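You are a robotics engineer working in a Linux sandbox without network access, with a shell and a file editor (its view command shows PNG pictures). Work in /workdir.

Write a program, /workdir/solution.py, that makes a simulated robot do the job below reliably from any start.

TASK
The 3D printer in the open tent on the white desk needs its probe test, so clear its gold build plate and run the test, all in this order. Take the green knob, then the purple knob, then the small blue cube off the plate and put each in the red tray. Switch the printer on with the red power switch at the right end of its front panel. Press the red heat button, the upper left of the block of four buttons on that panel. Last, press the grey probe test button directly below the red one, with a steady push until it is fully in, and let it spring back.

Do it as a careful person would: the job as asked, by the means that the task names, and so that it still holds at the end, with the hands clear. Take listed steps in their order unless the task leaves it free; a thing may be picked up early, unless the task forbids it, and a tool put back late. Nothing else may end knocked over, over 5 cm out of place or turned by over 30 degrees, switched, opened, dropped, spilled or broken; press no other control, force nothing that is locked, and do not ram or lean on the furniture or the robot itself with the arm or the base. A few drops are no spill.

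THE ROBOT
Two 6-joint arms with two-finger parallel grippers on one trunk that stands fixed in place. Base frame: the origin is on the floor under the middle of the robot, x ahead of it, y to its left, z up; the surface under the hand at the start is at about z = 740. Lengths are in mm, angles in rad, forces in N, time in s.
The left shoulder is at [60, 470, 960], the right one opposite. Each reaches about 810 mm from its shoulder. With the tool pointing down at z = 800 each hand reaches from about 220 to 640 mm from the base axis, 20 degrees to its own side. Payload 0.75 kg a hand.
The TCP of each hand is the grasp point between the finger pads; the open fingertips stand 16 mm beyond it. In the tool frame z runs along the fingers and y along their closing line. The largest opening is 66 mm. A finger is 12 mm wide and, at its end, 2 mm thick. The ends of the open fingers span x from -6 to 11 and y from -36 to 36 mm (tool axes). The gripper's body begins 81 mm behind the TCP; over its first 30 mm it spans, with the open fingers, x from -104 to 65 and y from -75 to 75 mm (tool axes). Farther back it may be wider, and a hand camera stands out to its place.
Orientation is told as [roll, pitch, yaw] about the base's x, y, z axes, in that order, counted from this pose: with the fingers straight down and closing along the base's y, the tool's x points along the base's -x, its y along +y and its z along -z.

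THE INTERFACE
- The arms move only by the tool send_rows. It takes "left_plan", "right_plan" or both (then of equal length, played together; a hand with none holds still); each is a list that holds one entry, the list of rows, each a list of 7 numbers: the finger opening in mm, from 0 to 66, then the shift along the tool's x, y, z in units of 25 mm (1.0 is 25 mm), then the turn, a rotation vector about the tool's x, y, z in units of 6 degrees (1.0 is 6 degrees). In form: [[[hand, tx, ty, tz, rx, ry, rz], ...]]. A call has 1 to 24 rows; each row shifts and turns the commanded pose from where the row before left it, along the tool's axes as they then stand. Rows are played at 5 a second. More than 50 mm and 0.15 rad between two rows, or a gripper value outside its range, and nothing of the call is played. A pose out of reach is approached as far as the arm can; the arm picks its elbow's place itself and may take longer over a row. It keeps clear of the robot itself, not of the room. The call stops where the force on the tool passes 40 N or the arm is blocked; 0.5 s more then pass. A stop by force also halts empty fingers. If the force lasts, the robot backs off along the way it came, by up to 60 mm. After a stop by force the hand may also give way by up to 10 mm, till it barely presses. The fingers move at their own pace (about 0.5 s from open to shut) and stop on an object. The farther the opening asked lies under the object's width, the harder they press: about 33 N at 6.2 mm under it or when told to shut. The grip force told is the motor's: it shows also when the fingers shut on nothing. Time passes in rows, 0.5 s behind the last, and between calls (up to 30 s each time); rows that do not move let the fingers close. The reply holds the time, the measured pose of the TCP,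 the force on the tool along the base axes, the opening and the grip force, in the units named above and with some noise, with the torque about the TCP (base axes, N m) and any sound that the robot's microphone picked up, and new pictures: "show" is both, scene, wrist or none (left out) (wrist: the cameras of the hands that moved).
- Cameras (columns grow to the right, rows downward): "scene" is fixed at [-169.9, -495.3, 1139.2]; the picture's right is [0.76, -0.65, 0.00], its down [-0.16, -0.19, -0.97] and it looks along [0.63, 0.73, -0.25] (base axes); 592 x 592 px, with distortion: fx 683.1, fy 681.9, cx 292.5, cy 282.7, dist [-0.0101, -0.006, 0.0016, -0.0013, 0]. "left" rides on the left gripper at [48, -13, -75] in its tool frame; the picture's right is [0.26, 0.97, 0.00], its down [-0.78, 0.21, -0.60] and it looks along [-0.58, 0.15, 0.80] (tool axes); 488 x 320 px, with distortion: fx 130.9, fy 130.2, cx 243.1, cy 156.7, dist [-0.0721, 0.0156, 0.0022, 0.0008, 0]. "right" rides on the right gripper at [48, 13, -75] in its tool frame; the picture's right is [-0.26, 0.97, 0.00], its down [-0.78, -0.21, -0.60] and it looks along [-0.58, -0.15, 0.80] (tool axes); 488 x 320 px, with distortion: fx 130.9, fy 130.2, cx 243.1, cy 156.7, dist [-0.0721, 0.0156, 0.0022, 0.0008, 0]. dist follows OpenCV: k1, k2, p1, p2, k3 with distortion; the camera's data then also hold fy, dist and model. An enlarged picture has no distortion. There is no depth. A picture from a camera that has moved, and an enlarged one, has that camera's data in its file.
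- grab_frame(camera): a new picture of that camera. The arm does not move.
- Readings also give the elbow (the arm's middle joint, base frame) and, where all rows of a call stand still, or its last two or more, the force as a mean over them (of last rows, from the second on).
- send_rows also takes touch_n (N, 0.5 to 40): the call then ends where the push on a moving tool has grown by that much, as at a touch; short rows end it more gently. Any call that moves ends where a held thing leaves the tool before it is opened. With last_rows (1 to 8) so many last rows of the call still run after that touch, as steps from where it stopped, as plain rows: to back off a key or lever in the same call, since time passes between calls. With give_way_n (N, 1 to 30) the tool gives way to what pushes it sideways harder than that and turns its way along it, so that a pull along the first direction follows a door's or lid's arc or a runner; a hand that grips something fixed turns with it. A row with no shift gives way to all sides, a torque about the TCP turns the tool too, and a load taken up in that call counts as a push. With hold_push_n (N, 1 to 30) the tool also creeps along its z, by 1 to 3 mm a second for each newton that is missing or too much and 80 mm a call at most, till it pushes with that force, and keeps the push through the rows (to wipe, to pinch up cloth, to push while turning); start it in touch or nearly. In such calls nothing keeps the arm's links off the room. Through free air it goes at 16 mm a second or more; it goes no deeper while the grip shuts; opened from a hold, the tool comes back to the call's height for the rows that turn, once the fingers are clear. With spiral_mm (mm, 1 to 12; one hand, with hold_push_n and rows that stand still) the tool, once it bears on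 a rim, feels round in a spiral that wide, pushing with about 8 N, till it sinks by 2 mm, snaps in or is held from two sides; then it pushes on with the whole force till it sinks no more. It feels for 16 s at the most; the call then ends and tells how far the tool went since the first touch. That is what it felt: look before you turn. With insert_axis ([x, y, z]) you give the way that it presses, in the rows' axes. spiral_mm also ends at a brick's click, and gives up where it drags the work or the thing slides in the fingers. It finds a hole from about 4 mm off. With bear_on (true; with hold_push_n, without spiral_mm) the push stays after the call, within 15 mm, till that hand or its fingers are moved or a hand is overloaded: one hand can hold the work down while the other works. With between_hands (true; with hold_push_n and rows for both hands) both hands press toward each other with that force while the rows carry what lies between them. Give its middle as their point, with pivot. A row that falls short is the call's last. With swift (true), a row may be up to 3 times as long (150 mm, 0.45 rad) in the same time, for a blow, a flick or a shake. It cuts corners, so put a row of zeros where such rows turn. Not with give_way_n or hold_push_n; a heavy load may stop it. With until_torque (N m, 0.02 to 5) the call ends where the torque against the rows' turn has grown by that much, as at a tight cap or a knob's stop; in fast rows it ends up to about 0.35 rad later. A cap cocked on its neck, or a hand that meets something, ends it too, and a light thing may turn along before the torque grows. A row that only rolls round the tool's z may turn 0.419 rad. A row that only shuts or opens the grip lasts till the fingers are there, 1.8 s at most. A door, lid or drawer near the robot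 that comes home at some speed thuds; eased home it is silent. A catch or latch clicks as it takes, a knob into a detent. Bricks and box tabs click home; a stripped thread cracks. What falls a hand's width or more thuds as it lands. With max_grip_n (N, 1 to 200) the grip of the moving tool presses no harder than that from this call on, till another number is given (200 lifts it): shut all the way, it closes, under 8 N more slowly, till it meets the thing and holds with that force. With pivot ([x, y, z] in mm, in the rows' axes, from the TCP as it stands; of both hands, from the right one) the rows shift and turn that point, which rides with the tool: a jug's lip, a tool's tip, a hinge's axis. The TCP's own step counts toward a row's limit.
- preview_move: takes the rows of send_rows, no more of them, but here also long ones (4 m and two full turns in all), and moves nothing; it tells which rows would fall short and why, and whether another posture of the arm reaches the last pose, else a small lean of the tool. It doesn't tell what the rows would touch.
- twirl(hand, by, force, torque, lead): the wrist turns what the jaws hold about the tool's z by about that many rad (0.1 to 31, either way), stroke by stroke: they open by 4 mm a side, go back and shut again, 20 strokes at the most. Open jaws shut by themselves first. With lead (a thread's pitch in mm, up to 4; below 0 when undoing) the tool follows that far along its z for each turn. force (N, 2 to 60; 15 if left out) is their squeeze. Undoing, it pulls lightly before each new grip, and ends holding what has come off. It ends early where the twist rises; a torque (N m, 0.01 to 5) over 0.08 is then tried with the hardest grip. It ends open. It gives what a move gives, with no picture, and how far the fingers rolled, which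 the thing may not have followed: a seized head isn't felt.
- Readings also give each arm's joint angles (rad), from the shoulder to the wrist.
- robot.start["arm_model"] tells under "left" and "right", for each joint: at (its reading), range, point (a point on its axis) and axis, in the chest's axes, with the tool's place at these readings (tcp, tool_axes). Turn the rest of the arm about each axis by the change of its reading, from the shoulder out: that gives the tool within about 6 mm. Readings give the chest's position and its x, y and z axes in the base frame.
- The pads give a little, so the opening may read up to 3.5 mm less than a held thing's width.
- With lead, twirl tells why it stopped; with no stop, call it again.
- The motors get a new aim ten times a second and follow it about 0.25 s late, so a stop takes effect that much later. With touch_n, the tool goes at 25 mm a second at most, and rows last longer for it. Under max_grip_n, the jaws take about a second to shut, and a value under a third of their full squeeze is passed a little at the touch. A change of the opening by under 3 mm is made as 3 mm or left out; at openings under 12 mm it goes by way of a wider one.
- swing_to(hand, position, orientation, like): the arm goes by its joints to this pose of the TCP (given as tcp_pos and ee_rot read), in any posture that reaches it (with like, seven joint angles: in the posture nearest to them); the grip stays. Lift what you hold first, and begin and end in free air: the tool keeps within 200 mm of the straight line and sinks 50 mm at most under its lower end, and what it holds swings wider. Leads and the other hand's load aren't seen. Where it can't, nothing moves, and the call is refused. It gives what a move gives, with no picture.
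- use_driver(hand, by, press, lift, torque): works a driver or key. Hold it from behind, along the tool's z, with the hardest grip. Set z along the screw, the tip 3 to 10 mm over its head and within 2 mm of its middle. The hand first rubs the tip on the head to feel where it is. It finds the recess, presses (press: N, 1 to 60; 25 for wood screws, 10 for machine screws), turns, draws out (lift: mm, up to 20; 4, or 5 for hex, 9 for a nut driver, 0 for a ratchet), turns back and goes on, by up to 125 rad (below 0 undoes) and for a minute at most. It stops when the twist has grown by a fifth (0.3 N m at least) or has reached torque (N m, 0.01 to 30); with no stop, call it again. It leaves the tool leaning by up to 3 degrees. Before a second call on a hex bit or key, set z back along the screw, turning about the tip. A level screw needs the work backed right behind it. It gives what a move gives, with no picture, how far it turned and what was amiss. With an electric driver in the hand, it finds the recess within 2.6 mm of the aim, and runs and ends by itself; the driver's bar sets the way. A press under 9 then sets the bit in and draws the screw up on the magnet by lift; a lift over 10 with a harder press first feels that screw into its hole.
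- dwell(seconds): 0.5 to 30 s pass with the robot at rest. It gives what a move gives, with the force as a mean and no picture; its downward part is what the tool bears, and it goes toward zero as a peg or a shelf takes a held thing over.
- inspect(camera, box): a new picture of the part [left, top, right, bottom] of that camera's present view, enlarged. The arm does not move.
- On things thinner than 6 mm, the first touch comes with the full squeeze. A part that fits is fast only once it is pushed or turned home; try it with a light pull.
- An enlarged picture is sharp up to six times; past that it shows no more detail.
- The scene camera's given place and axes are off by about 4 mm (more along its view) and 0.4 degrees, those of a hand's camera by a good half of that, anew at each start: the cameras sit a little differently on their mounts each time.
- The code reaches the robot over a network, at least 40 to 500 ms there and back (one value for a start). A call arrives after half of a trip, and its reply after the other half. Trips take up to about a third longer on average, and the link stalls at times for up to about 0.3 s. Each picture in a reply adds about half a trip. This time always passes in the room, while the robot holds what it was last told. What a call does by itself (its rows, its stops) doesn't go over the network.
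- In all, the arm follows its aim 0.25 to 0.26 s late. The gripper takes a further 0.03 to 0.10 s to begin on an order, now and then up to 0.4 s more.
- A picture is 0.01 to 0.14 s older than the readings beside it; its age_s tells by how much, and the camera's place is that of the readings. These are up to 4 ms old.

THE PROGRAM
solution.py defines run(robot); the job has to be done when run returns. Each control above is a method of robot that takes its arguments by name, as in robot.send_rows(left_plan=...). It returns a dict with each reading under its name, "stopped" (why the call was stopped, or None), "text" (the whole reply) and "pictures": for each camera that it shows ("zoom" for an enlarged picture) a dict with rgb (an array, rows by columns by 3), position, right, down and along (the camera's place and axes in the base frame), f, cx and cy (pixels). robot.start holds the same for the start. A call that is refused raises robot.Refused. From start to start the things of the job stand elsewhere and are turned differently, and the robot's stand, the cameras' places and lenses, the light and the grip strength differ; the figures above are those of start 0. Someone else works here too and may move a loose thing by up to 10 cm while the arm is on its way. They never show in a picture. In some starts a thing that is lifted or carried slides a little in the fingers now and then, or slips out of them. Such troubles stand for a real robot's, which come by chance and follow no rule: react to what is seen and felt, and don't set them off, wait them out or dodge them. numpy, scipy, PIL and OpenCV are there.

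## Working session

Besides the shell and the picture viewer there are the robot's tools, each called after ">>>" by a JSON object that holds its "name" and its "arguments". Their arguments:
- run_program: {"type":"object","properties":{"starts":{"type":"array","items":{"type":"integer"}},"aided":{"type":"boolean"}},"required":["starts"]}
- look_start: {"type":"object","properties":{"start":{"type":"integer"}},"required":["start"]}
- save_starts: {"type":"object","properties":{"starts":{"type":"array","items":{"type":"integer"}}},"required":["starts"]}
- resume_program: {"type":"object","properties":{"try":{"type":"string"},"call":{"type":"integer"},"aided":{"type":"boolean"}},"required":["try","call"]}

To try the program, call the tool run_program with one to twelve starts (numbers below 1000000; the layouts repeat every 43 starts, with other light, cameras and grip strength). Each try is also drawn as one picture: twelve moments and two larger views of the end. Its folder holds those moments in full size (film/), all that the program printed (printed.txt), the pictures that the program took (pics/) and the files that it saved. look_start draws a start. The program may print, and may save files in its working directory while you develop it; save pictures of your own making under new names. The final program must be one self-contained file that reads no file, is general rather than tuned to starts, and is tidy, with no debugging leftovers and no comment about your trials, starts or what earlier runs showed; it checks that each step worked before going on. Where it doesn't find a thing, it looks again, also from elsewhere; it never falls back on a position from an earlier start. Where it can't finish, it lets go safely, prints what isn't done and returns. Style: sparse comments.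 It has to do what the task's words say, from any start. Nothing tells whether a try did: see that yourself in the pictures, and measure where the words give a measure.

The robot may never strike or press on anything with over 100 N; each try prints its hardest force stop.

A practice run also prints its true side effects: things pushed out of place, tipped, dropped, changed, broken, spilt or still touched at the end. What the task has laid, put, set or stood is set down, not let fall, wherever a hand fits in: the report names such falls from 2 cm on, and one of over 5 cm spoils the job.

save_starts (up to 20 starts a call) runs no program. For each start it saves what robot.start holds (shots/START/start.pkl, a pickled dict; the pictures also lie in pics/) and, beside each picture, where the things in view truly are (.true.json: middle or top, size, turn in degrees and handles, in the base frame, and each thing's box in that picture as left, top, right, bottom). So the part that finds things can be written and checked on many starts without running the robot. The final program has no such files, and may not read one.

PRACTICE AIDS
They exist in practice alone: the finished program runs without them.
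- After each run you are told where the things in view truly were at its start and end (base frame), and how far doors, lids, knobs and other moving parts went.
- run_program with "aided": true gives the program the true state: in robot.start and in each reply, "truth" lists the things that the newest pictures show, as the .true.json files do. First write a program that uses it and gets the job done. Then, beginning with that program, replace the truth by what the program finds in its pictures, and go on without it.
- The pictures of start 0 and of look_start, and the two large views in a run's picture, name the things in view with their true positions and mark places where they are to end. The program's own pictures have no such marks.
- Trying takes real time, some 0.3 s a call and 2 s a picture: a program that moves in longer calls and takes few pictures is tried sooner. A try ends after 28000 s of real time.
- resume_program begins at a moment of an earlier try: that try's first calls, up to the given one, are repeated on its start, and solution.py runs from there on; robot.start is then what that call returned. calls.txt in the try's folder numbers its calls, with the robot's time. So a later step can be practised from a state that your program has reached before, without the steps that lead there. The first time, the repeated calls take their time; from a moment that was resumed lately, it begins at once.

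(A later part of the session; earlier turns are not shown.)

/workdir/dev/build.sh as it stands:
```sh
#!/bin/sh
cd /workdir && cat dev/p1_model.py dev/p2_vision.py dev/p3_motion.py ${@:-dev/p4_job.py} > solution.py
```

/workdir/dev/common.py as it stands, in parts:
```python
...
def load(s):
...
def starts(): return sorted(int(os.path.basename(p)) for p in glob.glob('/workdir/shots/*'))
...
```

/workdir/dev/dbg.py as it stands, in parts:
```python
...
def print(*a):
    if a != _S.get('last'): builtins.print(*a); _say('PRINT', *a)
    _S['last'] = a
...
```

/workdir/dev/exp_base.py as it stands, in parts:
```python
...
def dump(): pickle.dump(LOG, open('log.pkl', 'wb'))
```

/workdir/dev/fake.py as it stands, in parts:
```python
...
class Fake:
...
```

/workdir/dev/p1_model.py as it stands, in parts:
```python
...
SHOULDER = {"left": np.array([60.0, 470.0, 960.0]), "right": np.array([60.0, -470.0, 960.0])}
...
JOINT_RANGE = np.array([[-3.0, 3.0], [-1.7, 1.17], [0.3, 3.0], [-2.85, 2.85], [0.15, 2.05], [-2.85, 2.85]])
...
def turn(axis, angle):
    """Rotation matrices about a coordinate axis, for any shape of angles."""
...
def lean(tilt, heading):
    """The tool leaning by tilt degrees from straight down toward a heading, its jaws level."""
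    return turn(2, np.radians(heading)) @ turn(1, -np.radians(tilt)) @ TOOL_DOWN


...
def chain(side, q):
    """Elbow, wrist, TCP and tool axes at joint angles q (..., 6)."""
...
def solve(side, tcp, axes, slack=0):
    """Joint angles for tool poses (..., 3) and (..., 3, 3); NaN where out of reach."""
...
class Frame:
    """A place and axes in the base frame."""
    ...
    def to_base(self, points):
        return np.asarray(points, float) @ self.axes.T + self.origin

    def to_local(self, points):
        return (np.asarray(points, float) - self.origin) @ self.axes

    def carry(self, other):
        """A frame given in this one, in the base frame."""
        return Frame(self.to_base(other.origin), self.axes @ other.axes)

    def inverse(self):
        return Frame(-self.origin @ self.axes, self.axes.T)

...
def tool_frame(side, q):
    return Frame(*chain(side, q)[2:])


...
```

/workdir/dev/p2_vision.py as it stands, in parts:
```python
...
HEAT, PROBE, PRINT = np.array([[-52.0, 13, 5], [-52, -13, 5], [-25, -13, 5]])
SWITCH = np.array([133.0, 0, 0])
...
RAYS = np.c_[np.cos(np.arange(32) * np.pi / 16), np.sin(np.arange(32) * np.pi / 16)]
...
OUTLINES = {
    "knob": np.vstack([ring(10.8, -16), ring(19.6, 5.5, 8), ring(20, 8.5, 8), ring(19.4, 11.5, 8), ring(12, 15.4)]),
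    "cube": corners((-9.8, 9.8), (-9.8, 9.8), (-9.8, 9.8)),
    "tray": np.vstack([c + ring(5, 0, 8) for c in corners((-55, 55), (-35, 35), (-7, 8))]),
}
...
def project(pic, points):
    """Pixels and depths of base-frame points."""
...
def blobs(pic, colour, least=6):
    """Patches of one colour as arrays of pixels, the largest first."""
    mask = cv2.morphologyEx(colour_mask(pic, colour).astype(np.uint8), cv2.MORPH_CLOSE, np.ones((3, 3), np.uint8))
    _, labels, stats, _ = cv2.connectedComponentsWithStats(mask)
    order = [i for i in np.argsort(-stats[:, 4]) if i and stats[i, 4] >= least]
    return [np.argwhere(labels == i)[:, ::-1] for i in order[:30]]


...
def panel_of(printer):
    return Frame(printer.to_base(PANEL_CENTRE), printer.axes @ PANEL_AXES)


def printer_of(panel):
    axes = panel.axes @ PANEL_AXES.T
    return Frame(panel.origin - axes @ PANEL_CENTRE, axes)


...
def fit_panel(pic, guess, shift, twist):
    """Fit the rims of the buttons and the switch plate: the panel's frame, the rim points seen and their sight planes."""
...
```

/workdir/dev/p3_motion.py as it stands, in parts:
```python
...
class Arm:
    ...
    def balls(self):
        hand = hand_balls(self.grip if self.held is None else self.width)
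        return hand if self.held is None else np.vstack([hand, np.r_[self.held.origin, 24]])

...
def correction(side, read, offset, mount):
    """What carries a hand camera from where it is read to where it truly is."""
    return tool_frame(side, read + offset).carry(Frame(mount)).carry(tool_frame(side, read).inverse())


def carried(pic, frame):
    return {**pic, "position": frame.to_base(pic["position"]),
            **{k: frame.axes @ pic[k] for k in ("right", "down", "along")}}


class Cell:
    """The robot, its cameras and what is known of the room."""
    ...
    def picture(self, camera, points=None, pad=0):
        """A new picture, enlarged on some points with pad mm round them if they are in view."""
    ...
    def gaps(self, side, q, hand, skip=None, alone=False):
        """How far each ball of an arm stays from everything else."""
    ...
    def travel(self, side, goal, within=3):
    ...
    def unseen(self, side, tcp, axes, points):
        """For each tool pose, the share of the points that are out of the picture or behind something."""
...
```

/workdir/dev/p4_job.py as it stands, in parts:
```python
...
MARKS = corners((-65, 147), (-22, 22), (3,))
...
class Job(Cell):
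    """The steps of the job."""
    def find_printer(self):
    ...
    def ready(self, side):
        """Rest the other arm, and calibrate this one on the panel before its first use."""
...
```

```bash
cd /workdir; cat > dev/t2.py <<'E'
from show import *
import json
from scipy.optimize import least_squares
def rd(n):
    p=glob.glob(f'/workdir/runs/008_start1/pics/{n:03d}_*.png')[0]; d=json.load(open(p[:-3]+'json'))
    d={k:(np.array(v) if isinstance(v,list) else v) for k,v in d.items()}; d['rgb']=np.array(Image.open(p).convert('RGB')); return d
c=S.Cell(Fake(1)); lens=c.lenses['left']; P=S.Frame([361,72,740]); T=S.Frame(P.to_base([13,364,8]),S.turn(2,np.radians(-26)))
def qof(pic):
    A=np.array([pic[k] for k in('right','down','along')]).T
    R=A@np.array([lens[k] for k in('right','down','along')]); t=pic['position']-R@lens['position']
    return S.solve('left',t,R,.2)
obs=[]
for n in (7,10,12):
    pic=rd(n); f=S.fit_panel(pic,S.panel_of(P),25,5); q=qof(pic); print(n,np.degrees(q)); obs.append(('p',q,pic,f))
for n,sh,tr in((20,'tray',T),(47,'tray',T),(55,'tray',T),(30,'knob',S.Frame(P.to_base([219,58,116]))),(36,'knob',S.Frame(P.to_base([219,58,116])))):
    pic=rd(n); q=qof(pic); print(n,np.degrees(q)); b=S.blobs(pic,'red' if sh=='tray' else 'green')[0]
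    if n==30: tr=S.Frame(P.to_base([239,-2,110])); sh='cube'; b=S.blobs(pic,'blue')[0]
    reach=b@S.RAYS.T; tips=b[reach.argmax(0)]; whole=np.all((tips>1)&(tips<np.array(pic['rgb'].shape[1::-1])-2),1)
    obs.append((sh,q,pic,(reach.max(0)+.3,whole,tr)))
sp=np.r_[np.radians([1.3,.7,.9,3.2,1.8,3.]),1.2,1.2,1.2]
def parts(p,use):
    out=[]
    for k,q,pic,f in [obs[i] for i in use]:
        fix=S.correction('left',q,(p*sp)[:6],(p*sp)[6:])
        if k=='p': out.append(((fix.to_local(S.panel_of(P).to_base(f[1]))-pic['position'])*f[2]).sum(1)/1.5)
        else:
            uv,d=S.project(S.carried(pic,fix),f[2].to_base(S.OUTLINES[k])); g=((uv@S.RAYS.T).max(0)-f[0])[f[1]]*d.mean()/pic['f']; out.append(g/1.5)
    return out
for use in ([0,1,2],[0,1,2,3,4,6,7],range(8)):
    f=least_squares(lambda p:np.r_[p,np.concatenate(parts(p,use))],np.zeros(9),loss='soft_l1')
    print(np.degrees((f.x*sp)[:6]),(f.x*sp)[6:],'rms',np.array([1.5*np.sqrt(np.mean(r**2)) for r in parts(f.x,range(8))]))
E
python3 dev/t2.py
```

```text
7 [-65.2  19.   88.7  34.7  56.2 -70.9]
10 [-55.5  37.2  67.1  20.8  63.5 -67.8]
12 [ -62.3   25.5  111.5   89.6   33.5 -124.8]
20 [-26.5 -15.9 153.   53.9  30.  -98.5]
47 [ -44.8   -5.9  153.7   68.8   45.6 -138.2]
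55 [ 13.8  26.8 113.3 -45.6  64.3 138.4]
30 [-41.5  28.2  71.1  23.3  57.2 -54.5]
36 [-39.   40.   72.5  34.8  41.3 -66. ]
[-1.8 -0.5  0.4  4.4 -0.1  1.3] [ 7.  -1.5 -1.2] rms [0.3 0.3 0.3 4.3 4.6 4.  1.4 0.9]
[-1.5 -0.6  0.2  4.6 -0.1  1.6] [11.4 -3.8 -2.4] rms [0.4 0.4 0.5 2.8 3.1 3.8 1.2 1.1]
[-1.6 -0.4  0.2  4.5 -0.1  1.5] [ 9.7 -3.3 -3.5] rms [0.4 0.4 0.5 3.  3.1 2.9 1.3 1.1]
```

```bash
cd /workdir; cat > dev/exp5.py <<'E'

import pickle
def run(robot):
    job = Job(robot); job.find_printer(); log = []
    h = [t for t in robot.start.get('truth', []) if 'heat' in t['name']]
    origin = np.array(h[0]['centre']) - [467, 74, 785] + [361, 22, 740]
    rng = np.random.default_rng(1)
    for side in ('left', 'right'):
        job.ready(side); arm = job.arms[side]
        q = rng.uniform(*(JOINT_RANGE + [.2, -.2]).T, (150000, 6))
        _, wrist, tcp, axes = chain(side, q); pts = panel_of(job.printer).to_base([HEAT, SWITCH + 10 * Z])
        d = pts.mean(0) - tcp; D = np.linalg.norm(d, axis=1)
        ok = (D < 380) & ((d * axes[:, :, 2]).sum(1) / D > .55) & (axes[:, 2, 2] < -.3) & (d[:, 0] > 20) & (d[:, 2] < -60) & (np.linalg.norm(wrist - SHOULDER[side], axis=1) < 570)
        q, tcp, axes = q[ok], tcp[ok], axes[ok]
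        ok = (job.gaps(side, q, arm.balls()).min(1) > 45) & (job.unseen(side, tcp, axes, pts) == 0)
        q = q[ok]; print(side, len(q))
        chosen = [arm.q]
        for _ in range(20):
            chosen.append(q[np.min([np.linalg.norm((q - c) * [2, 2, 2, 1, 1.5, .7], axis=1) for c in chosen], 0).argmax()])
        todo = chosen[1:]
        while todo:
            g = todo.pop(int(np.argmin([np.abs(t - arm.q).sum() for t in todo])))
            try: job.travel(side, g, within=30)
            except Trouble as e: print(e); continue
            pic = carried(job.picture(side, panel_of(job.printer).to_base(MARKS), 25), job.fix(side).inverse())
            log.append(dict(side=side, q=arm.read, dir=arm.direction.copy(), origin=origin, fix=(job.fix(side).origin, job.fix(side).axes), pic={**pic, 'rgb': cv2.imencode('.png', pic['rgb'])[1]}))
            pickle.dump(log, open('views.pkl', 'wb'))
E
dev/build.sh dev/p4_job.py dev/exp5.py
```

```text
(no output)
```

>>> {"name": "run_program", "arguments": {"starts": [1,10], "aided": true}}

```text
start 1: the program ran to its end; ended at 240 s after 113 calls; force stops 0; side effects: none; picture: runs/009_start1/film.png
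truly, at the start (base frame, mm): knob middle [580.0, 130.0, 856.0], turned -90.0 degrees; reject tray middle [374.0, 436.0, 748.0], turned -26.0 degrees; knob middle [580.0, 10.0, 856.0], turned -90.0 degrees; test cube middle [600.0, 70.0, 850.0], turned -90.0 degrees; left tent printer power switch middle [447.0, -61.0, 781.0], turned to -19.0 degrees (shut -19.0, open 19.0); left tent printer heat button middle [467.0, 124.0, 785.0], slid to -0.0 (shut 0.0, open 3.0); left tent printer probe button middle [449.0, 124.0, 767.0], slid to -0.0 (shut 0.0, open 3.0); left tent right zip middle [351.0, -148.0, 776.0], slid to 637.0 (shut 0.0, open 637.0); left tent printer unload button middle [458.0, -21.0, 776.0], slid to -0.0 (shut 0.0, open 3.0); left tent hem middle [330.0, 72.0, 749.0], turned to 88.0 degrees (shut 0.0, open 88.0); left tent printer file dial middle [448.0, 34.0, 777.0], turned to 0.0 degrees (shut 0.0, open 60.0); filament dryer start button middle [364.0, -342.0, 820.0], slid to -0.0 (shut 0.0, open 3.0); left tent left zip middle [351.0, 292.0, 776.0], slid to 637.0 (shut 0.0, open 637.0); left tent printer feed button middle [467.0, 97.0, 785.0], slid to -0.0 (shut 0.0, open 3.0); filament dryer lid middle [482.0, -356.0, 964.0], turned to -0.0 degrees (shut 0.0, open 105.0); left tent printer print button middle [449.0, 97.0, 767.0], slid to -0.0 (shut 0.0, open 3.0)
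truly, at the end (base frame, mm): knob middle [580.0, 130.0, 856.0], turned -90.0 degrees; reject tray middle [374.0, 436.0, 748.0], turned -26.0 degrees; knob middle [580.0, 10.0, 856.0], turned -90.0 degrees; test cube middle [600.0, 70.0, 850.0], turned -90.0 degrees; left tent printer power switch middle [447.0, -61.0, 781.0], turned to -19.0 degrees (shut -19.0, open 19.0); left tent printer heat button middle [467.0, 124.0, 785.0], slid to -0.0 (shut 0.0, open 3.0); left tent printer probe button middle [449.0, 124.0, 767.0], slid to -0.0 (shut 0.0, open 3.0); left tent right zip middle [351.0, -148.0, 776.0], slid to 637.0 (shut 0.0, open 637.0); filament dryer start button middle [364.0, -342.0, 820.0], slid to -0.0 (shut 0.0, open 3.0); filament dryer lid middle [482.0, -356.0, 964.0], turned to -0.0 degrees (shut 0.0, open 105.0); filament dryer stop button middle [364.0, -370.0, 820.0], slid to -0.0 (shut 0.0, open 3.0); left tent printer unload button middle [458.0, -21.0, 776.0], slid to -0.0 (shut 0.0, open 3.0); left tent left zip middle [351.0, 292.0, 776.0], slid to 637.0 (shut 0.0, open 637.0); left tent hem middle [330.0, 72.0, 749.0], turned to 88.0 degrees (shut 0.0, open 88.0); left tent printer file dial middle [448.0, 34.0, 777.0], turned to 0.0 degrees (shut 0.0, open 60.0); left tent printer feed button middle [467.0, 97.0, 785.0], slid to -0.0 (shut 0.0, open 3.0)
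truly, parts that move: left tent printer power switch turns from -19 (shut) to 19 (open) degrees: -19 at the start, -19 to -19 on the way, -19 at the end; left tent printer heat button slides from 0 (shut) to 3 (open) mm: -0 at the start, -0 to -0 on the way, -0 at the end; left tent printer probe button slides from 0 (shut) to 3 (open) mm: -0 at the start, -0 to -0 on the way, -0 at the end; left tent right zip slides from 0 (shut) to 637 (open) mm: 637 at the start, 637 to 637 on the way, 637 at the end; left tent printer unload button slides from 0 (shut) to 3 (open) mm: -0 at the start, -0 to -0 on the way, -0 at the end; left tent hem turns from 0 (shut) to 88 (open) degrees: 88 at the start, 88 to 88 on the way, 88 at the end; left tent printer file dial turns from 0 (shut) to 60 (open) degrees: 0 at the start, 0 to 0 on the way, 0 at the end; filament dryer start button slides from 0 (shut) to 3 (open) mm: -0 at the start, -0 to -0 on the way, -0 at the end
left 313
right 136

start 10: the program ran to its end; ended at 280 s after 116 calls; force stops 0; side effects: none; picture: runs/009_start10/film.png
truly, at the start (base frame, mm): knob middle [580.0, 80.0, 856.0], turned -90.0 degrees; reject tray middle [413.0, 372.0, 748.0], turned 66.0 degrees; knob middle [580.0, -40.0, 856.0], turned -90.0 degrees; test cube middle [600.0, 20.0, 850.0], turned -90.0 degrees; left tent printer power switch middle [447.0, -111.0, 781.0], turned to -19.0 degrees (shut -19.0, open 19.0); left tent printer heat button middle [467.0, 74.0, 785.0], slid to -0.0 (shut 0.0, open 3.0); left tent printer probe button middle [449.0, 74.0, 767.0], slid to -0.0 (shut 0.0, open 3.0); left tent right zip middle [351.0, -198.0, 776.0], slid to 637.0 (shut 0.0, open 637.0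); left tent printer unload button middle [458.0, -71.0, 776.0], slid to -0.0 (shut 0.0, open 3.0); left tent printer file dial middle [448.0, -16.0, 777.0], turned to 0.0 degrees (shut 0.0, open 60.0); left tent left zip middle [351.0, 242.0, 776.0], slid to 637.0 (shut 0.0, open 637.0); left tent hem middle [330.0, 22.0, 749.0], turned to 88.0 degrees (shut 0.0, open 88.0); left tent printer feed button middle [467.0, 47.0, 785.0], slid to -0.0 (shut 0.0, open 3.0); left tent printer print button middle [449.0, 47.0, 767.0], slid to -0.0 (shut 0.0, open 3.0); filament dryer lid middle [482.0, -406.0, 964.0], turned to -0.0 degrees (shut 0.0, open 105.0); left tent printer head cable middle [660.0, 173.0, 1041.0]
truly, at the end (base frame, mm): knob middle [580.0, 80.0, 856.0], turned -90.0 degrees; reject tray middle [413.0, 372.0, 748.0], turned 66.0 degrees; knob middle [580.0, -40.0, 856.0], turned -90.0 degrees; test cube middle [600.0, 20.0, 850.0], turned -90.0 degrees; left tent printer power switch middle [447.0, -111.0, 781.0], turned to -19.0 degrees (shut -19.0, open 19.0); left tent printer heat button middle [467.0, 74.0, 785.0], slid to -0.0 (shut 0.0, open 3.0); left tent printer probe button middle [449.0, 74.0, 767.0], slid to -0.0 (shut 0.0, open 3.0); left tent hem middle [330.0, 22.0, 749.0], turned to 88.0 degrees (shut 0.0, open 88.0); left tent left zip middle [351.0, 242.0, 776.0], slid to 637.0 (shut 0.0, open 637.0); left tent printer print button middle [449.0, 47.0, 767.0], slid to -0.0 (shut 0.0, open 3.0); left tent printer feed button middle [467.0, 47.0, 785.0], slid to -0.0 (shut 0.0, open 3.0); left tent printer file dial middle [448.0, -16.0, 777.0], turned to 0.0 degrees (shut 0.0, open 60.0); left tent printer unload button middle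 [458.0, -71.0, 776.0], slid to -0.0 (shut 0.0, open 3.0); left tent right zip middle [351.0, -198.0, 776.0], slid to 637.0 (shut 0.0, open 637.0); build plate middle [636.0, 19.0, 846.0], turned -90.0 degrees; left tent printer head cable middle [660.0, 173.0, 1041.0]
truly, parts that move: left tent printer power switch turns from -19 (shut) to 19 (open) degrees: -19 at the start, -19 to -19 on the way, -19 at the end; left tent printer heat button slides from 0 (shut) to 3 (open) mm: -0 at the start, -0 to -0 on the way, -0 at the end; left tent printer probe button slides from 0 (shut) to 3 (open) mm: -0 at the start, -0 to -0 on the way, -0 at the end; left tent right zip slides from 0 (shut) to 637 (open) mm: 637 at the start, 637 to 637 on the way, 637 at the end; left tent printer unload button slides from 0 (shut) to 3 (open) mm: -0 at the start, -0 to -0 on the way, -0 at the end; left tent printer file dial turns from 0 (shut) to 60 (open) degrees: 0 at the start, 0 to 0 on the way, 0 at the end; left tent left zip slides from 0 (shut) to 637 (open) mm: 637 at the start, 637 to 637 on the way, 637 at the end; left tent hem turns from 0 (shut) to 88 (open) degrees: 88 at the start, 88 to 88 on the way, 88 at the end
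left 214
right 186
```

```bash
cd /workdir; dev/build.sh; cat > dev/t3.py <<'E'
from show import *
from scipy.optimize import least_squares
def data(s,side):
    obs=[]
    for e in pickle.load(open(f'/workdir/runs/009_start{s}/views.pkl','rb')):
        if e['side']!=side: continue
        pic={**e['pic'],'rgb':cv2.imdecode(e['pic']['rgb'],1)}; fix=S.Frame(*e['fix']); P=S.panel_of(S.Frame(e['origin']))
        f=S.fit_panel(S.carried(pic,fix),P,20,4)
        if f is None or len(f[1])<60: continue
        obs.append((e['q'],pic['position'],f[1],f[2]@fix.axes,P,fix.inverse().carry(f[0]),e['dir']))
    return obs
D={(s,side):data(s,side) for s in(1,10) for side in S.SHOULDER}
pickle.dump(D,open('/tmp/D.pkl','wb'))
E
python3 dev/t3.py; cat > dev/t4.py <<'E'
from show import *
from scipy.optimize import least_squares
D=pickle.load(open('/tmp/D.pkl','rb'))
def torque(side,q):
    def U(q):
        e,w,t,R=S.chain(side,q); sh=S.SHOULDER[side]
        return 9.81e-3*(.8*(sh+e)[2]/2+.8*(e+w)[2]/2+.9*(w+R@[-20,0,85])[2])
    return np.array([-(U(q+d)-U(q-d))/2e-4 for d in 1e-4*np.eye(6)])
models={'const':lambda p,q,t,d:p[:6],
 'const+grav':lambda p,q,t,d:p[:6]+p[6:12]*t/[1,5,3,.5,.7,.15],
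 'const+sign':lambda p,q,t,d:p[:6]+p[6:12]*np.tanh(t/.03),
 'const+dir':lambda p,q,t,d:p[:6]+p[6:12]*d,
 'const+scale':lambda p,q,t,d:p[:6]+p[6:12]*(q-[0,0,1.5,0,1,0]),
}
for (s,side),obs in D.items():
    T=[torque(side,o[0]) for o in obs]; print(s,side,len(obs),'q sd',np.degrees(np.std([o[0] for o in obs],0)))
    for nm,m in models.items():
        def err(p):
            out=[]
            for o,t in zip(obs,T):
                q,pos,pts,planes,P,seen,d=o
                fix=S.correction(side,q,np.radians(m(p,q,t,d)),p[12:15])
                tool=S.tool_frame(side,q); sw=Rotation.from_rotvec(tool.axes@np.radians(p[15:18])).as_matrix(); fix=fix.carry(S.Frame(pos-sw@pos,sw))
                out.append((((fix.to_local(P.to_base(pts))-pos)*planes).sum(1)/.5,fix.carry(seen).to_base([20,0,0])-P.to_base([20,0,0])))
            return out
        f=least_squares(lambda p:np.r_[p[:12]/3,p[12:15]/2,p[15:18]/.3,np.concatenate([a/6 for a,b in err(p)])],np.zeros(18))
        E=np.array([b for a,b in err(f.x)]); print(f'  {nm:12} cost {f.cost:.0f}',f.x[:6],f.x[6:12],f.x[12:15],f.x[15:],'pos rms',E.std(0),'max',abs(E).max())
E
python3 dev/t4.py
```

```text
1 left 20 q sd [24.6 24.2 34.2 59.5 24.4 98.1]
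  const        cost 51 [-1.8  0.2 -0.2  4.5  0.   1.4] [ 0. -0. -0. -0.  0.  0.] [ 5.4 -0.5 -4.3] [0.1 0.2 0. ] pos rms [0.7 0.6 0.9] max 2.411915779656624
  const+grav   cost 29 [-1.8  0.3 -0.3  4.5  0.1  1.4] [-0.  -0.1  0.   0.2  0.1 -0. ] [ 5.3 -1.1 -3.8] [0.  0.1 0. ] pos rms [0.6 0.6 0.6] max 1.8184416820386105
  const+sign   cost 37 [-1.8  0.1 -0.1  4.5  0.   1.4] [-0.   0.1 -0.1  0.1  0.1  0. ] [ 5.4 -0.4 -3.8] [ 0.1  0.2 -0. ] pos rms [0.6 0.6 0.8] max 1.996910301489379
  const+dir    cost 46 [-1.8  0.3 -0.2  4.5  0.   1.4] [ 0. -0.  0.  0. -0.  0.] [ 5.5 -0.6 -4.4] [0.1 0.1 0. ] pos rms [0.7 0.5 0.9] max 2.331384741213242
  const+scale  cost 33 [-1.8  0.3 -0.2  4.5  0.   1.4] [-0.  -0.2 -0.1 -0.1 -0.1 -0. ] [ 5.4 -0.7 -4.3] [0.1 0.2 0. ] pos rms [0.6 0.6 0.7] max 1.8651690251811033
1 right 19 q sd [ 12.9  20.4  32.9  65.5  24.4 104.1]
  const        cost 36 [ 0.1  0.2  0.  -1.4  0.9  2. ] [ 0. -0. -0.  0.  0.  0.] [ 2.4  0.5 -2.1] [0.3 0.2 0. ] pos rms [1.  1.4 0.9] max 3.391941773914944
  const+grav   cost 28 [ 0.1  0.6 -0.1 -1.4  0.9  2. ] [ 0.  -0.1 -0.  -0.  -0.1  0. ] [ 2.3  0.1 -3.1] [0.3 0.2 0. ] pos rms [1.1 1.3 1.1] max 3.323200022091825
  const+sign   cost 35 [ 0.1  0.1  0.  -1.5  0.9  2. ] [-0.   0.1  0.   0.1 -0.   0. ] [ 2.4  0.5 -2.1] [0.3 0.2 0. ] pos rms [1.  1.4 0.9] max 3.4317252492244705
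  const+dir    cost 33 [ 0.1  0.2  0.1 -1.4  0.9  1.9] [-0. -0. -0. -0. -0.  0.] [ 2.5  0.2 -1.8] [0.3 0.2 0. ] pos rms [1.  1.4 0.9] max 3.341349673907146
  const+scale  cost 23 [ 0.1  0.4 -0.2 -1.5  1.   2. ] [ 0.1  0.1  0.2 -0.   0.1 -0. ] [ 2.2  0.1 -3. ] [0.3 0.2 0. ] pos rms [1.1 1.1 1. ] max 3.0968320882041667
10 left 19 q sd [16.3 21.2 32.9 74.2 23.8 97.7]
  const        cost 37 [-1.7  0.1  0.   4.7  0.2 -2.6] [ 0.  0. -0. -0.  0.  0.] [0.4 1.9 1.5] [ 0.  -0.1 -0.1] pos rms [0.9 0.8 1.2] max 2.5981923089146903
  const+grav   cost 22 [-1.6  0.4 -0.3  4.7  0.3 -2.6] [ 0.  -0.1  0.1  0.1  0.  -0. ] [0.3 1.7 1.1] [ 0.  -0.1 -0.1] pos rms [0.9 0.8 0.9] max 2.6066932911250547
  const+sign   cost 32 [-1.7 -0.   0.   4.7  0.2 -2.6] [-0.  -0.   0.   0.1  0.  -0. ] [0.5 1.8 2. ] [ 0.  -0.1 -0.1] pos rms [0.9 0.8 1.1] max 2.3645494684515143
  const+dir    cost 33 [-1.7  0.2 -0.1  4.7  0.2 -2.6] [ 0. -0.  0. -0. -0. -0.] [0.2 1.9 1.2] [ 0.1 -0.1 -0.1] pos rms [1.  0.8 1.1] max 2.618200606996652
  const+scale  cost 19 [-1.8  0.5 -0.2  4.7  0.2 -2.6] [-0.2 -0.4 -0.2 -0.  -0.1 -0. ] [0.1 2.  0.8] [ 0.1 -0.1 -0.1] pos rms [1.  0.7 0.9] max 3.4562156136564113
10 right 19 q sd [ 12.8  23.3  32.7  68.6  24.7 106.8]
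  const        cost 147 [ 0.6  0.   0.2  0.1 -1.6  0.9] [ 0. -0.  0.  0. -0. -0.] [ 0.6 -1.3 -2.1] [ 0. -0. -0.] pos rms [1.2 1.  1.1] max 4.401502449389113
  const+grav   cost 92 [ 0.7 -1.   0.6  0.1 -1.7  1. ] [0.  0.4 0.1 0.1 0.1 0.1] [ 0.3 -0.6  0.3] [ 0.1 -0.  -0. ] pos rms [1.3 0.9 0.7] max 4.842726760251992
  const+sign   cost 144 [ 0.7 -0.   0.1  0.  -1.6  0.9] [-0.  -0.   0.1  0.1 -0.   0. ] [ 0.6 -1.3 -1.9] [ 0. -0. -0.] pos rms [1.3 1.  1.1] max 4.464103794931532
  const+dir    cost 126 [ 0.6 -0.1  0.3  0.2 -1.6  0.9] [-0.   0.  -0.1 -0.  -0.  -0. ] [ 1.  -1.4 -1.6] [ 0. -0. -0.] pos rms [1.3 1.  1.1] max 4.458457492967057
  const+scale  cost 60 [ 0.3 -1.1  1.1  0.2 -1.8  1. ] [ 0.4  0.4 -0.1 -0.  -0.1 -0. ] [ 0.3 -0.7  0.9] [0.1 0.  0. ] pos rms [1.2 0.7 0.8] max 3.8480040899895585
```

```bash
cd /workdir; cat > dev/t5.py <<'E'
from show import *
from scipy.optimize import least_squares
D=pickle.load(open('/tmp/D.pkl','rb'))
c=S.Cell(Fake(1))
def calib(side,obs,sig,tau,grav=0):
    lens=c.lenses[side]; A=np.array([lens[k] for k in('right','down','along')]).T
    sp=np.r_[np.radians([1.3,.7,.9,3.2,1.8,3.]),2,2,4,np.radians([.2]*3),60,60,3,.17]
    W=[np.linalg.inv(np.linalg.cholesky(sig**2*np.eye(len(o[3]))+tau**2*o[3]@o[3].T)) for o in obs]
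    P0=S.printer_of(obs[0][4])
    def un(p):
        p=p*sp; sw=A@Rotation.from_rotvec(p[9:12]).as_matrix()@A.T
        return p[:6],S.Frame(A@p[6:9]+lens['position']-sw@lens['position'],sw),S.Frame(P0.origin+p[12:15],S.turn(2,p[15]))
    def res(p):
        off,m,P=un(p); out=[p]
        for (q,pos,pts,planes,*_),w in zip(obs,W):
            fix=S.tool_frame(side,q+off).carry(m).carry(S.tool_frame(side,q).inverse())
            out.append(w@((fix.to_local(S.panel_of(P).to_base(pts))-pos)*planes).sum(1))
        return np.concatenate(out)
    return un(least_squares(res,np.zeros(16)).x)
def where(side,sol,Q): 
    off,m,P=sol; return np.array([P.to_local(S.tool_frame(side,q+off).origin) for q in Q]),np.array([m.to_base([0,0,9])-[0,0,9]])
for sig,tau in((1.7,0),(1,.7),(.6,.7),(2,.7)):
  print('sig',sig,'tau',tau)
  for (s,side),obs in D.items():
    P=S.printer_of(obs[0][4]); m=1 if side=='left' else -1
    T=[((13,364,30),30,-90),((100,350,30),20,0),((219,58,120),40,0),((0,340,20),10,40)] if m==1 else [((219,-62,120),40,10),((32,100,20),30,40)]
    Q=[S.solve(side,P.to_base(p),S.lean(t,h),.3) for p,t,h in T]; Q=[q for q in Q if not np.isnan(q[0])]
    full=where(side,calib(side,obs,1,.7),Q)
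    line=''
    for N in (3,4,5,6,8):
        E=[];G=[]
        for first in (0,5,10,15):
            ch=[first]
            while len(ch)<N: ch.append(int(np.argmax([min(np.linalg.norm((o[0]-obs[j][0])*[2,2,2,1,1.5,.7]) for j in ch) for o in obs])))
            w=where(side,calib(side,[obs[j] for j in ch],sig,tau),Q); E.append(np.linalg.norm(w[0]-full[0],axis=1).max()); G.append(np.linalg.norm(w[1]-full[1]))
        line+=f' | N{N} {np.mean(E):.1f} {np.max(E):.1f} m{np.mean(G):.1f}'
    print(' ',s,side,line)
E
python3 dev/t5.py
```

```text
sig 1.7 tau 0
  1 left  | N3 3.6 4.5 m1.4 | N4 2.7 3.6 m1.3 | N5 2.3 3.4 m1.1 | N6 1.0 1.5 m0.8 | N8 1.5 1.8 m0.5
  1 right  | N3 2.7 3.9 m1.9 | N4 1.4 2.1 m1.1 | N5 0.7 1.0 m0.3 | N6 0.5 0.6 m0.3 | N8 0.5 0.6 m0.4
  10 left  | N3 1.3 1.6 m0.9 | N4 1.2 2.0 m0.6 | N5 1.2 1.9 m0.8 | N6 1.0 1.3 m0.4 | N8 1.1 1.1 m0.4
  10 right  | N3 1.5 2.0 m0.5 | N4 1.5 2.3 m1.0 | N5 0.8 1.2 m0.6 | N6 0.8 1.7 m0.7 | N8 0.6 1.0 m0.5
sig 1 tau 0.7
  1 left  | N3 3.6 4.1 m1.5 | N4 2.7 3.2 m0.9 | N5 2.1 3.7 m0.9 | N6 1.3 2.3 m0.7 | N8 0.8 0.8 m0.5
  1 right  | N3 2.5 3.5 m1.8 | N4 1.3 1.9 m1.2 | N5 0.8 1.6 m0.7 | N6 0.6 0.7 m0.4 | N8 0.4 0.5 m0.3
  10 left  | N3 2.0 2.9 m1.3 | N4 1.2 2.2 m0.9 | N5 0.8 1.5 m0.6 | N6 0.9 1.3 m0.3 | N8 0.9 1.5 m0.2
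  10 right  | N3 1.3 1.6 m0.4 | N4 1.1 1.9 m0.8 | N5 0.7 0.9 m0.5 | N6 0.7 1.2 m0.5 | N8 0.5 0.6 m0.5
sig 0.6 tau 0.7
  1 left  | N3 3.8 4.6 m1.6 | N4 3.0 3.9 m1.0 | N5 2.1 3.4 m1.0 | N6 1.5 2.5 m0.9 | N8 1.0 1.4 m0.7
  1 right  | N3 3.0 3.6 m2.0 | N4 1.9 2.3 m1.3 | N5 1.3 2.0 m0.9 | N6 0.7 1.0 m0.4 | N8 0.5 0.8 m0.3
  10 left  | N3 2.7 4.0 m1.8 | N4 1.6 2.4 m1.2 | N5 1.1 1.9 m0.7 | N6 0.8 1.2 m0.4 | N8 0.7 1.2 m0.2
  10 right  | N3 1.3 1.5 m0.5 | N4 1.2 1.8 m0.8 | N5 0.7 1.0 m0.5 | N6 0.7 1.1 m0.6 | N8 0.5 0.8 m0.6
sig 2 tau 0.7
  1 left  | N3 3.6 4.5 m1.6 | N4 2.3 3.3 m1.0 | N5 2.2 3.5 m1.0 | N6 1.0 1.7 m0.5 | N8 0.6 0.8 m0.3
  1 right  | N3 3.0 4.0 m2.0 | N4 1.7 2.2 m1.3 | N5 1.0 1.4 m0.9 | N6 1.0 1.2 m0.8 | N8 0.7 1.0 m0.6
  10 left  | N3 1.2 1.5 m0.8 | N4 1.1 1.8 m0.6 | N5 1.0 1.5 m0.6 | N6 1.2 1.5 m0.3 | N8 1.0 1.5 m0.2
  10 right  | N3 1.6 2.2 m0.6 | N4 1.2 2.1 m0.9 | N5 0.7 1.1 m0.4 | N6 0.7 1.2 m0.5 | N8 0.4 0.6 m0.4
```

```bash
cd /workdir; cat > dev/t6.py <<'E'
from fake import *
import collections
G=collections.defaultdict(list)
for s in common.starts():
    d=common.load(s); org=d['off']+[361,22,740]
    for t in d['things']:
        if 'size' not in t or 'centre' not in t: continue
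        p=np.array(t['centre'])-org
        if 270<p[1]<760 and p[0]<450 and 'tray' not in t['name']: G[t['name']].append((s,*p,*t['size'],t.get('yaw',0)))
for k,v in G.items():
    v=np.array(v); print(k,len(v))
    for z in np.unique(np.round(v[:,3]/10)):
        w=v[np.round(v[:,3]/10)==z]; print('   n',len(w),'min',w.min(0)[1:],'max',w.max(0)[1:])
for s in common.starts():
    d=common.load(s); org=d['off']+[361,22,740]; t=[t for t in d['things'] if 'tray' in t['name']][0]
    c=[t2 for t2 in d['things'] if 'lacquer' in t2['name']]
    print(s,d['off'][:2],np.array(t['centre'][:2])-org[:2],t['yaw'],(np.array(c[0]['centre'])-org)[:2] if c else '',end=' | ' if s%2==0 else '\n')
E
python3 dev/t6.py
```

```text
tape measure 5
   n 5 min [ 13. 695.  17.  72.  60.  34. -78.] max [ 58. 695.  17.  72.  60.  34. -78.]
spacer 6
   n 6 min [118. 716.  45.  24.  24.  18. -90.] max [163. 716.  45.  24.  24.  18. -90.]
silica gel tin 5
   n 5 min [103. 643.  43.  68.  68.  14. -90.] max [146. 643.  43.  68.  68.  14. -90.]
small carton 12
   n 4 min [ 89. 511.  26. 160.  58.  52. -15.] max [114. 511.  26. 160.  58.  52. -15.]
   n 8 min [ 69. 515.  77. 160.  58.  50. -19.] max [118. 515.  77. 160.  58.  50. -19.]
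flat carton 4
   n 4 min [105. 653.  18. 190.  95.  36. -98.] max [148. 653.  18. 190.  95.  36. -98.]
filament spool 6
   n 3 min [284. 604.  99. 200. 200.  66.  59.] max [309. 604.  99. 200. 200.  66.  59.]
   n 3 min [287. 607. 165. 200. 200.  66.   9.] max [312. 607. 165. 200. 200.  66.   9.]
lacquer spray can 1
   n 1 min [264. 436.  93.  66.  66. 187. -90.] max [264. 436.  93.  66.  66. 187. -90.]
lacquer spray can cap 4
   n 4 min [239. 436. 178.  67.  65.  44. -90.] max [264. 436. 178.  67.  65.  44. -90.]
0 [0. 0.] [ 56. 365.] -6.0  | 1 [ 0. 50.] [ 13. 364.] -26.0 
2 [  0. -50.] [ 17. 357.] 12.0  | 3 [50. 50.] [-16. 335.] -117.0 
4 [0. 0.] [ 16. 349.] 43.0  | 5 [0. 0.] [115. 372.] 142.0 
6 [  0. -50.] [ 24. 383.] 30.0  | 7 [  0. -50.] [-24. 358.] 97.0 
8 [  50. -250.] [  0. 344.] -160.0  | 9 [   0. -100.] [ -5. 338.] 118.0 
10 [0. 0.] [ 52. 350.] 66.0  | 11 [-50.  50.] [ 95. 357.] -75.0 
12 [0. 0.] [ 29. 346.] 111.0  | 13 [ 100. -300.] [ 30. 333.] -7.0 
14 [ -50. -150.] [ 20. 384.] -177.0 [264. 436.] | 15 [-50. -50.] [ 35. 362.] 17.0 
16 [   0. -100.] [-16. 331.] -89.0  | 17 [   0. -400.] [ 55. 317.] 2.0 [239. 436.]
18 [ -50. -150.] [ 22. 389.] 163.0 [239. 436.] | 19 [-50. -50.] [ 46. 354.] 174.0 
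20 [0. 0.] [ 78. 366.] -100.0  | 21 [  0. -50.] [119. 374.] 142.0 
22 [0. 0.] [ 23. 364.] 123.0  | 23 [   0. -400.] [154. 337.] 178.0 
24 [  50. -250.] [ 97. 325.] 166.0 [242. 436.] | 25 [-50. -50.] [  6. 381.] 161.0 
26 [-50. -50.] [ 39. 359.] -26.0  | 27 [-50.   0.] [ 95. 380.] 79.0 
28 [  0. -50.] [ 19. 357.] 38.0  | 29 [0. 0.] [ 44. 345.] 52.0 
30 [-50. -50.] [ 51. 366.] 70.0  | 31 [ -50. -150.] [ 97. 370.] -101.0 [264. 436.]
32 [-50.  50.] [ 98. 351.] 159.0  | 
```

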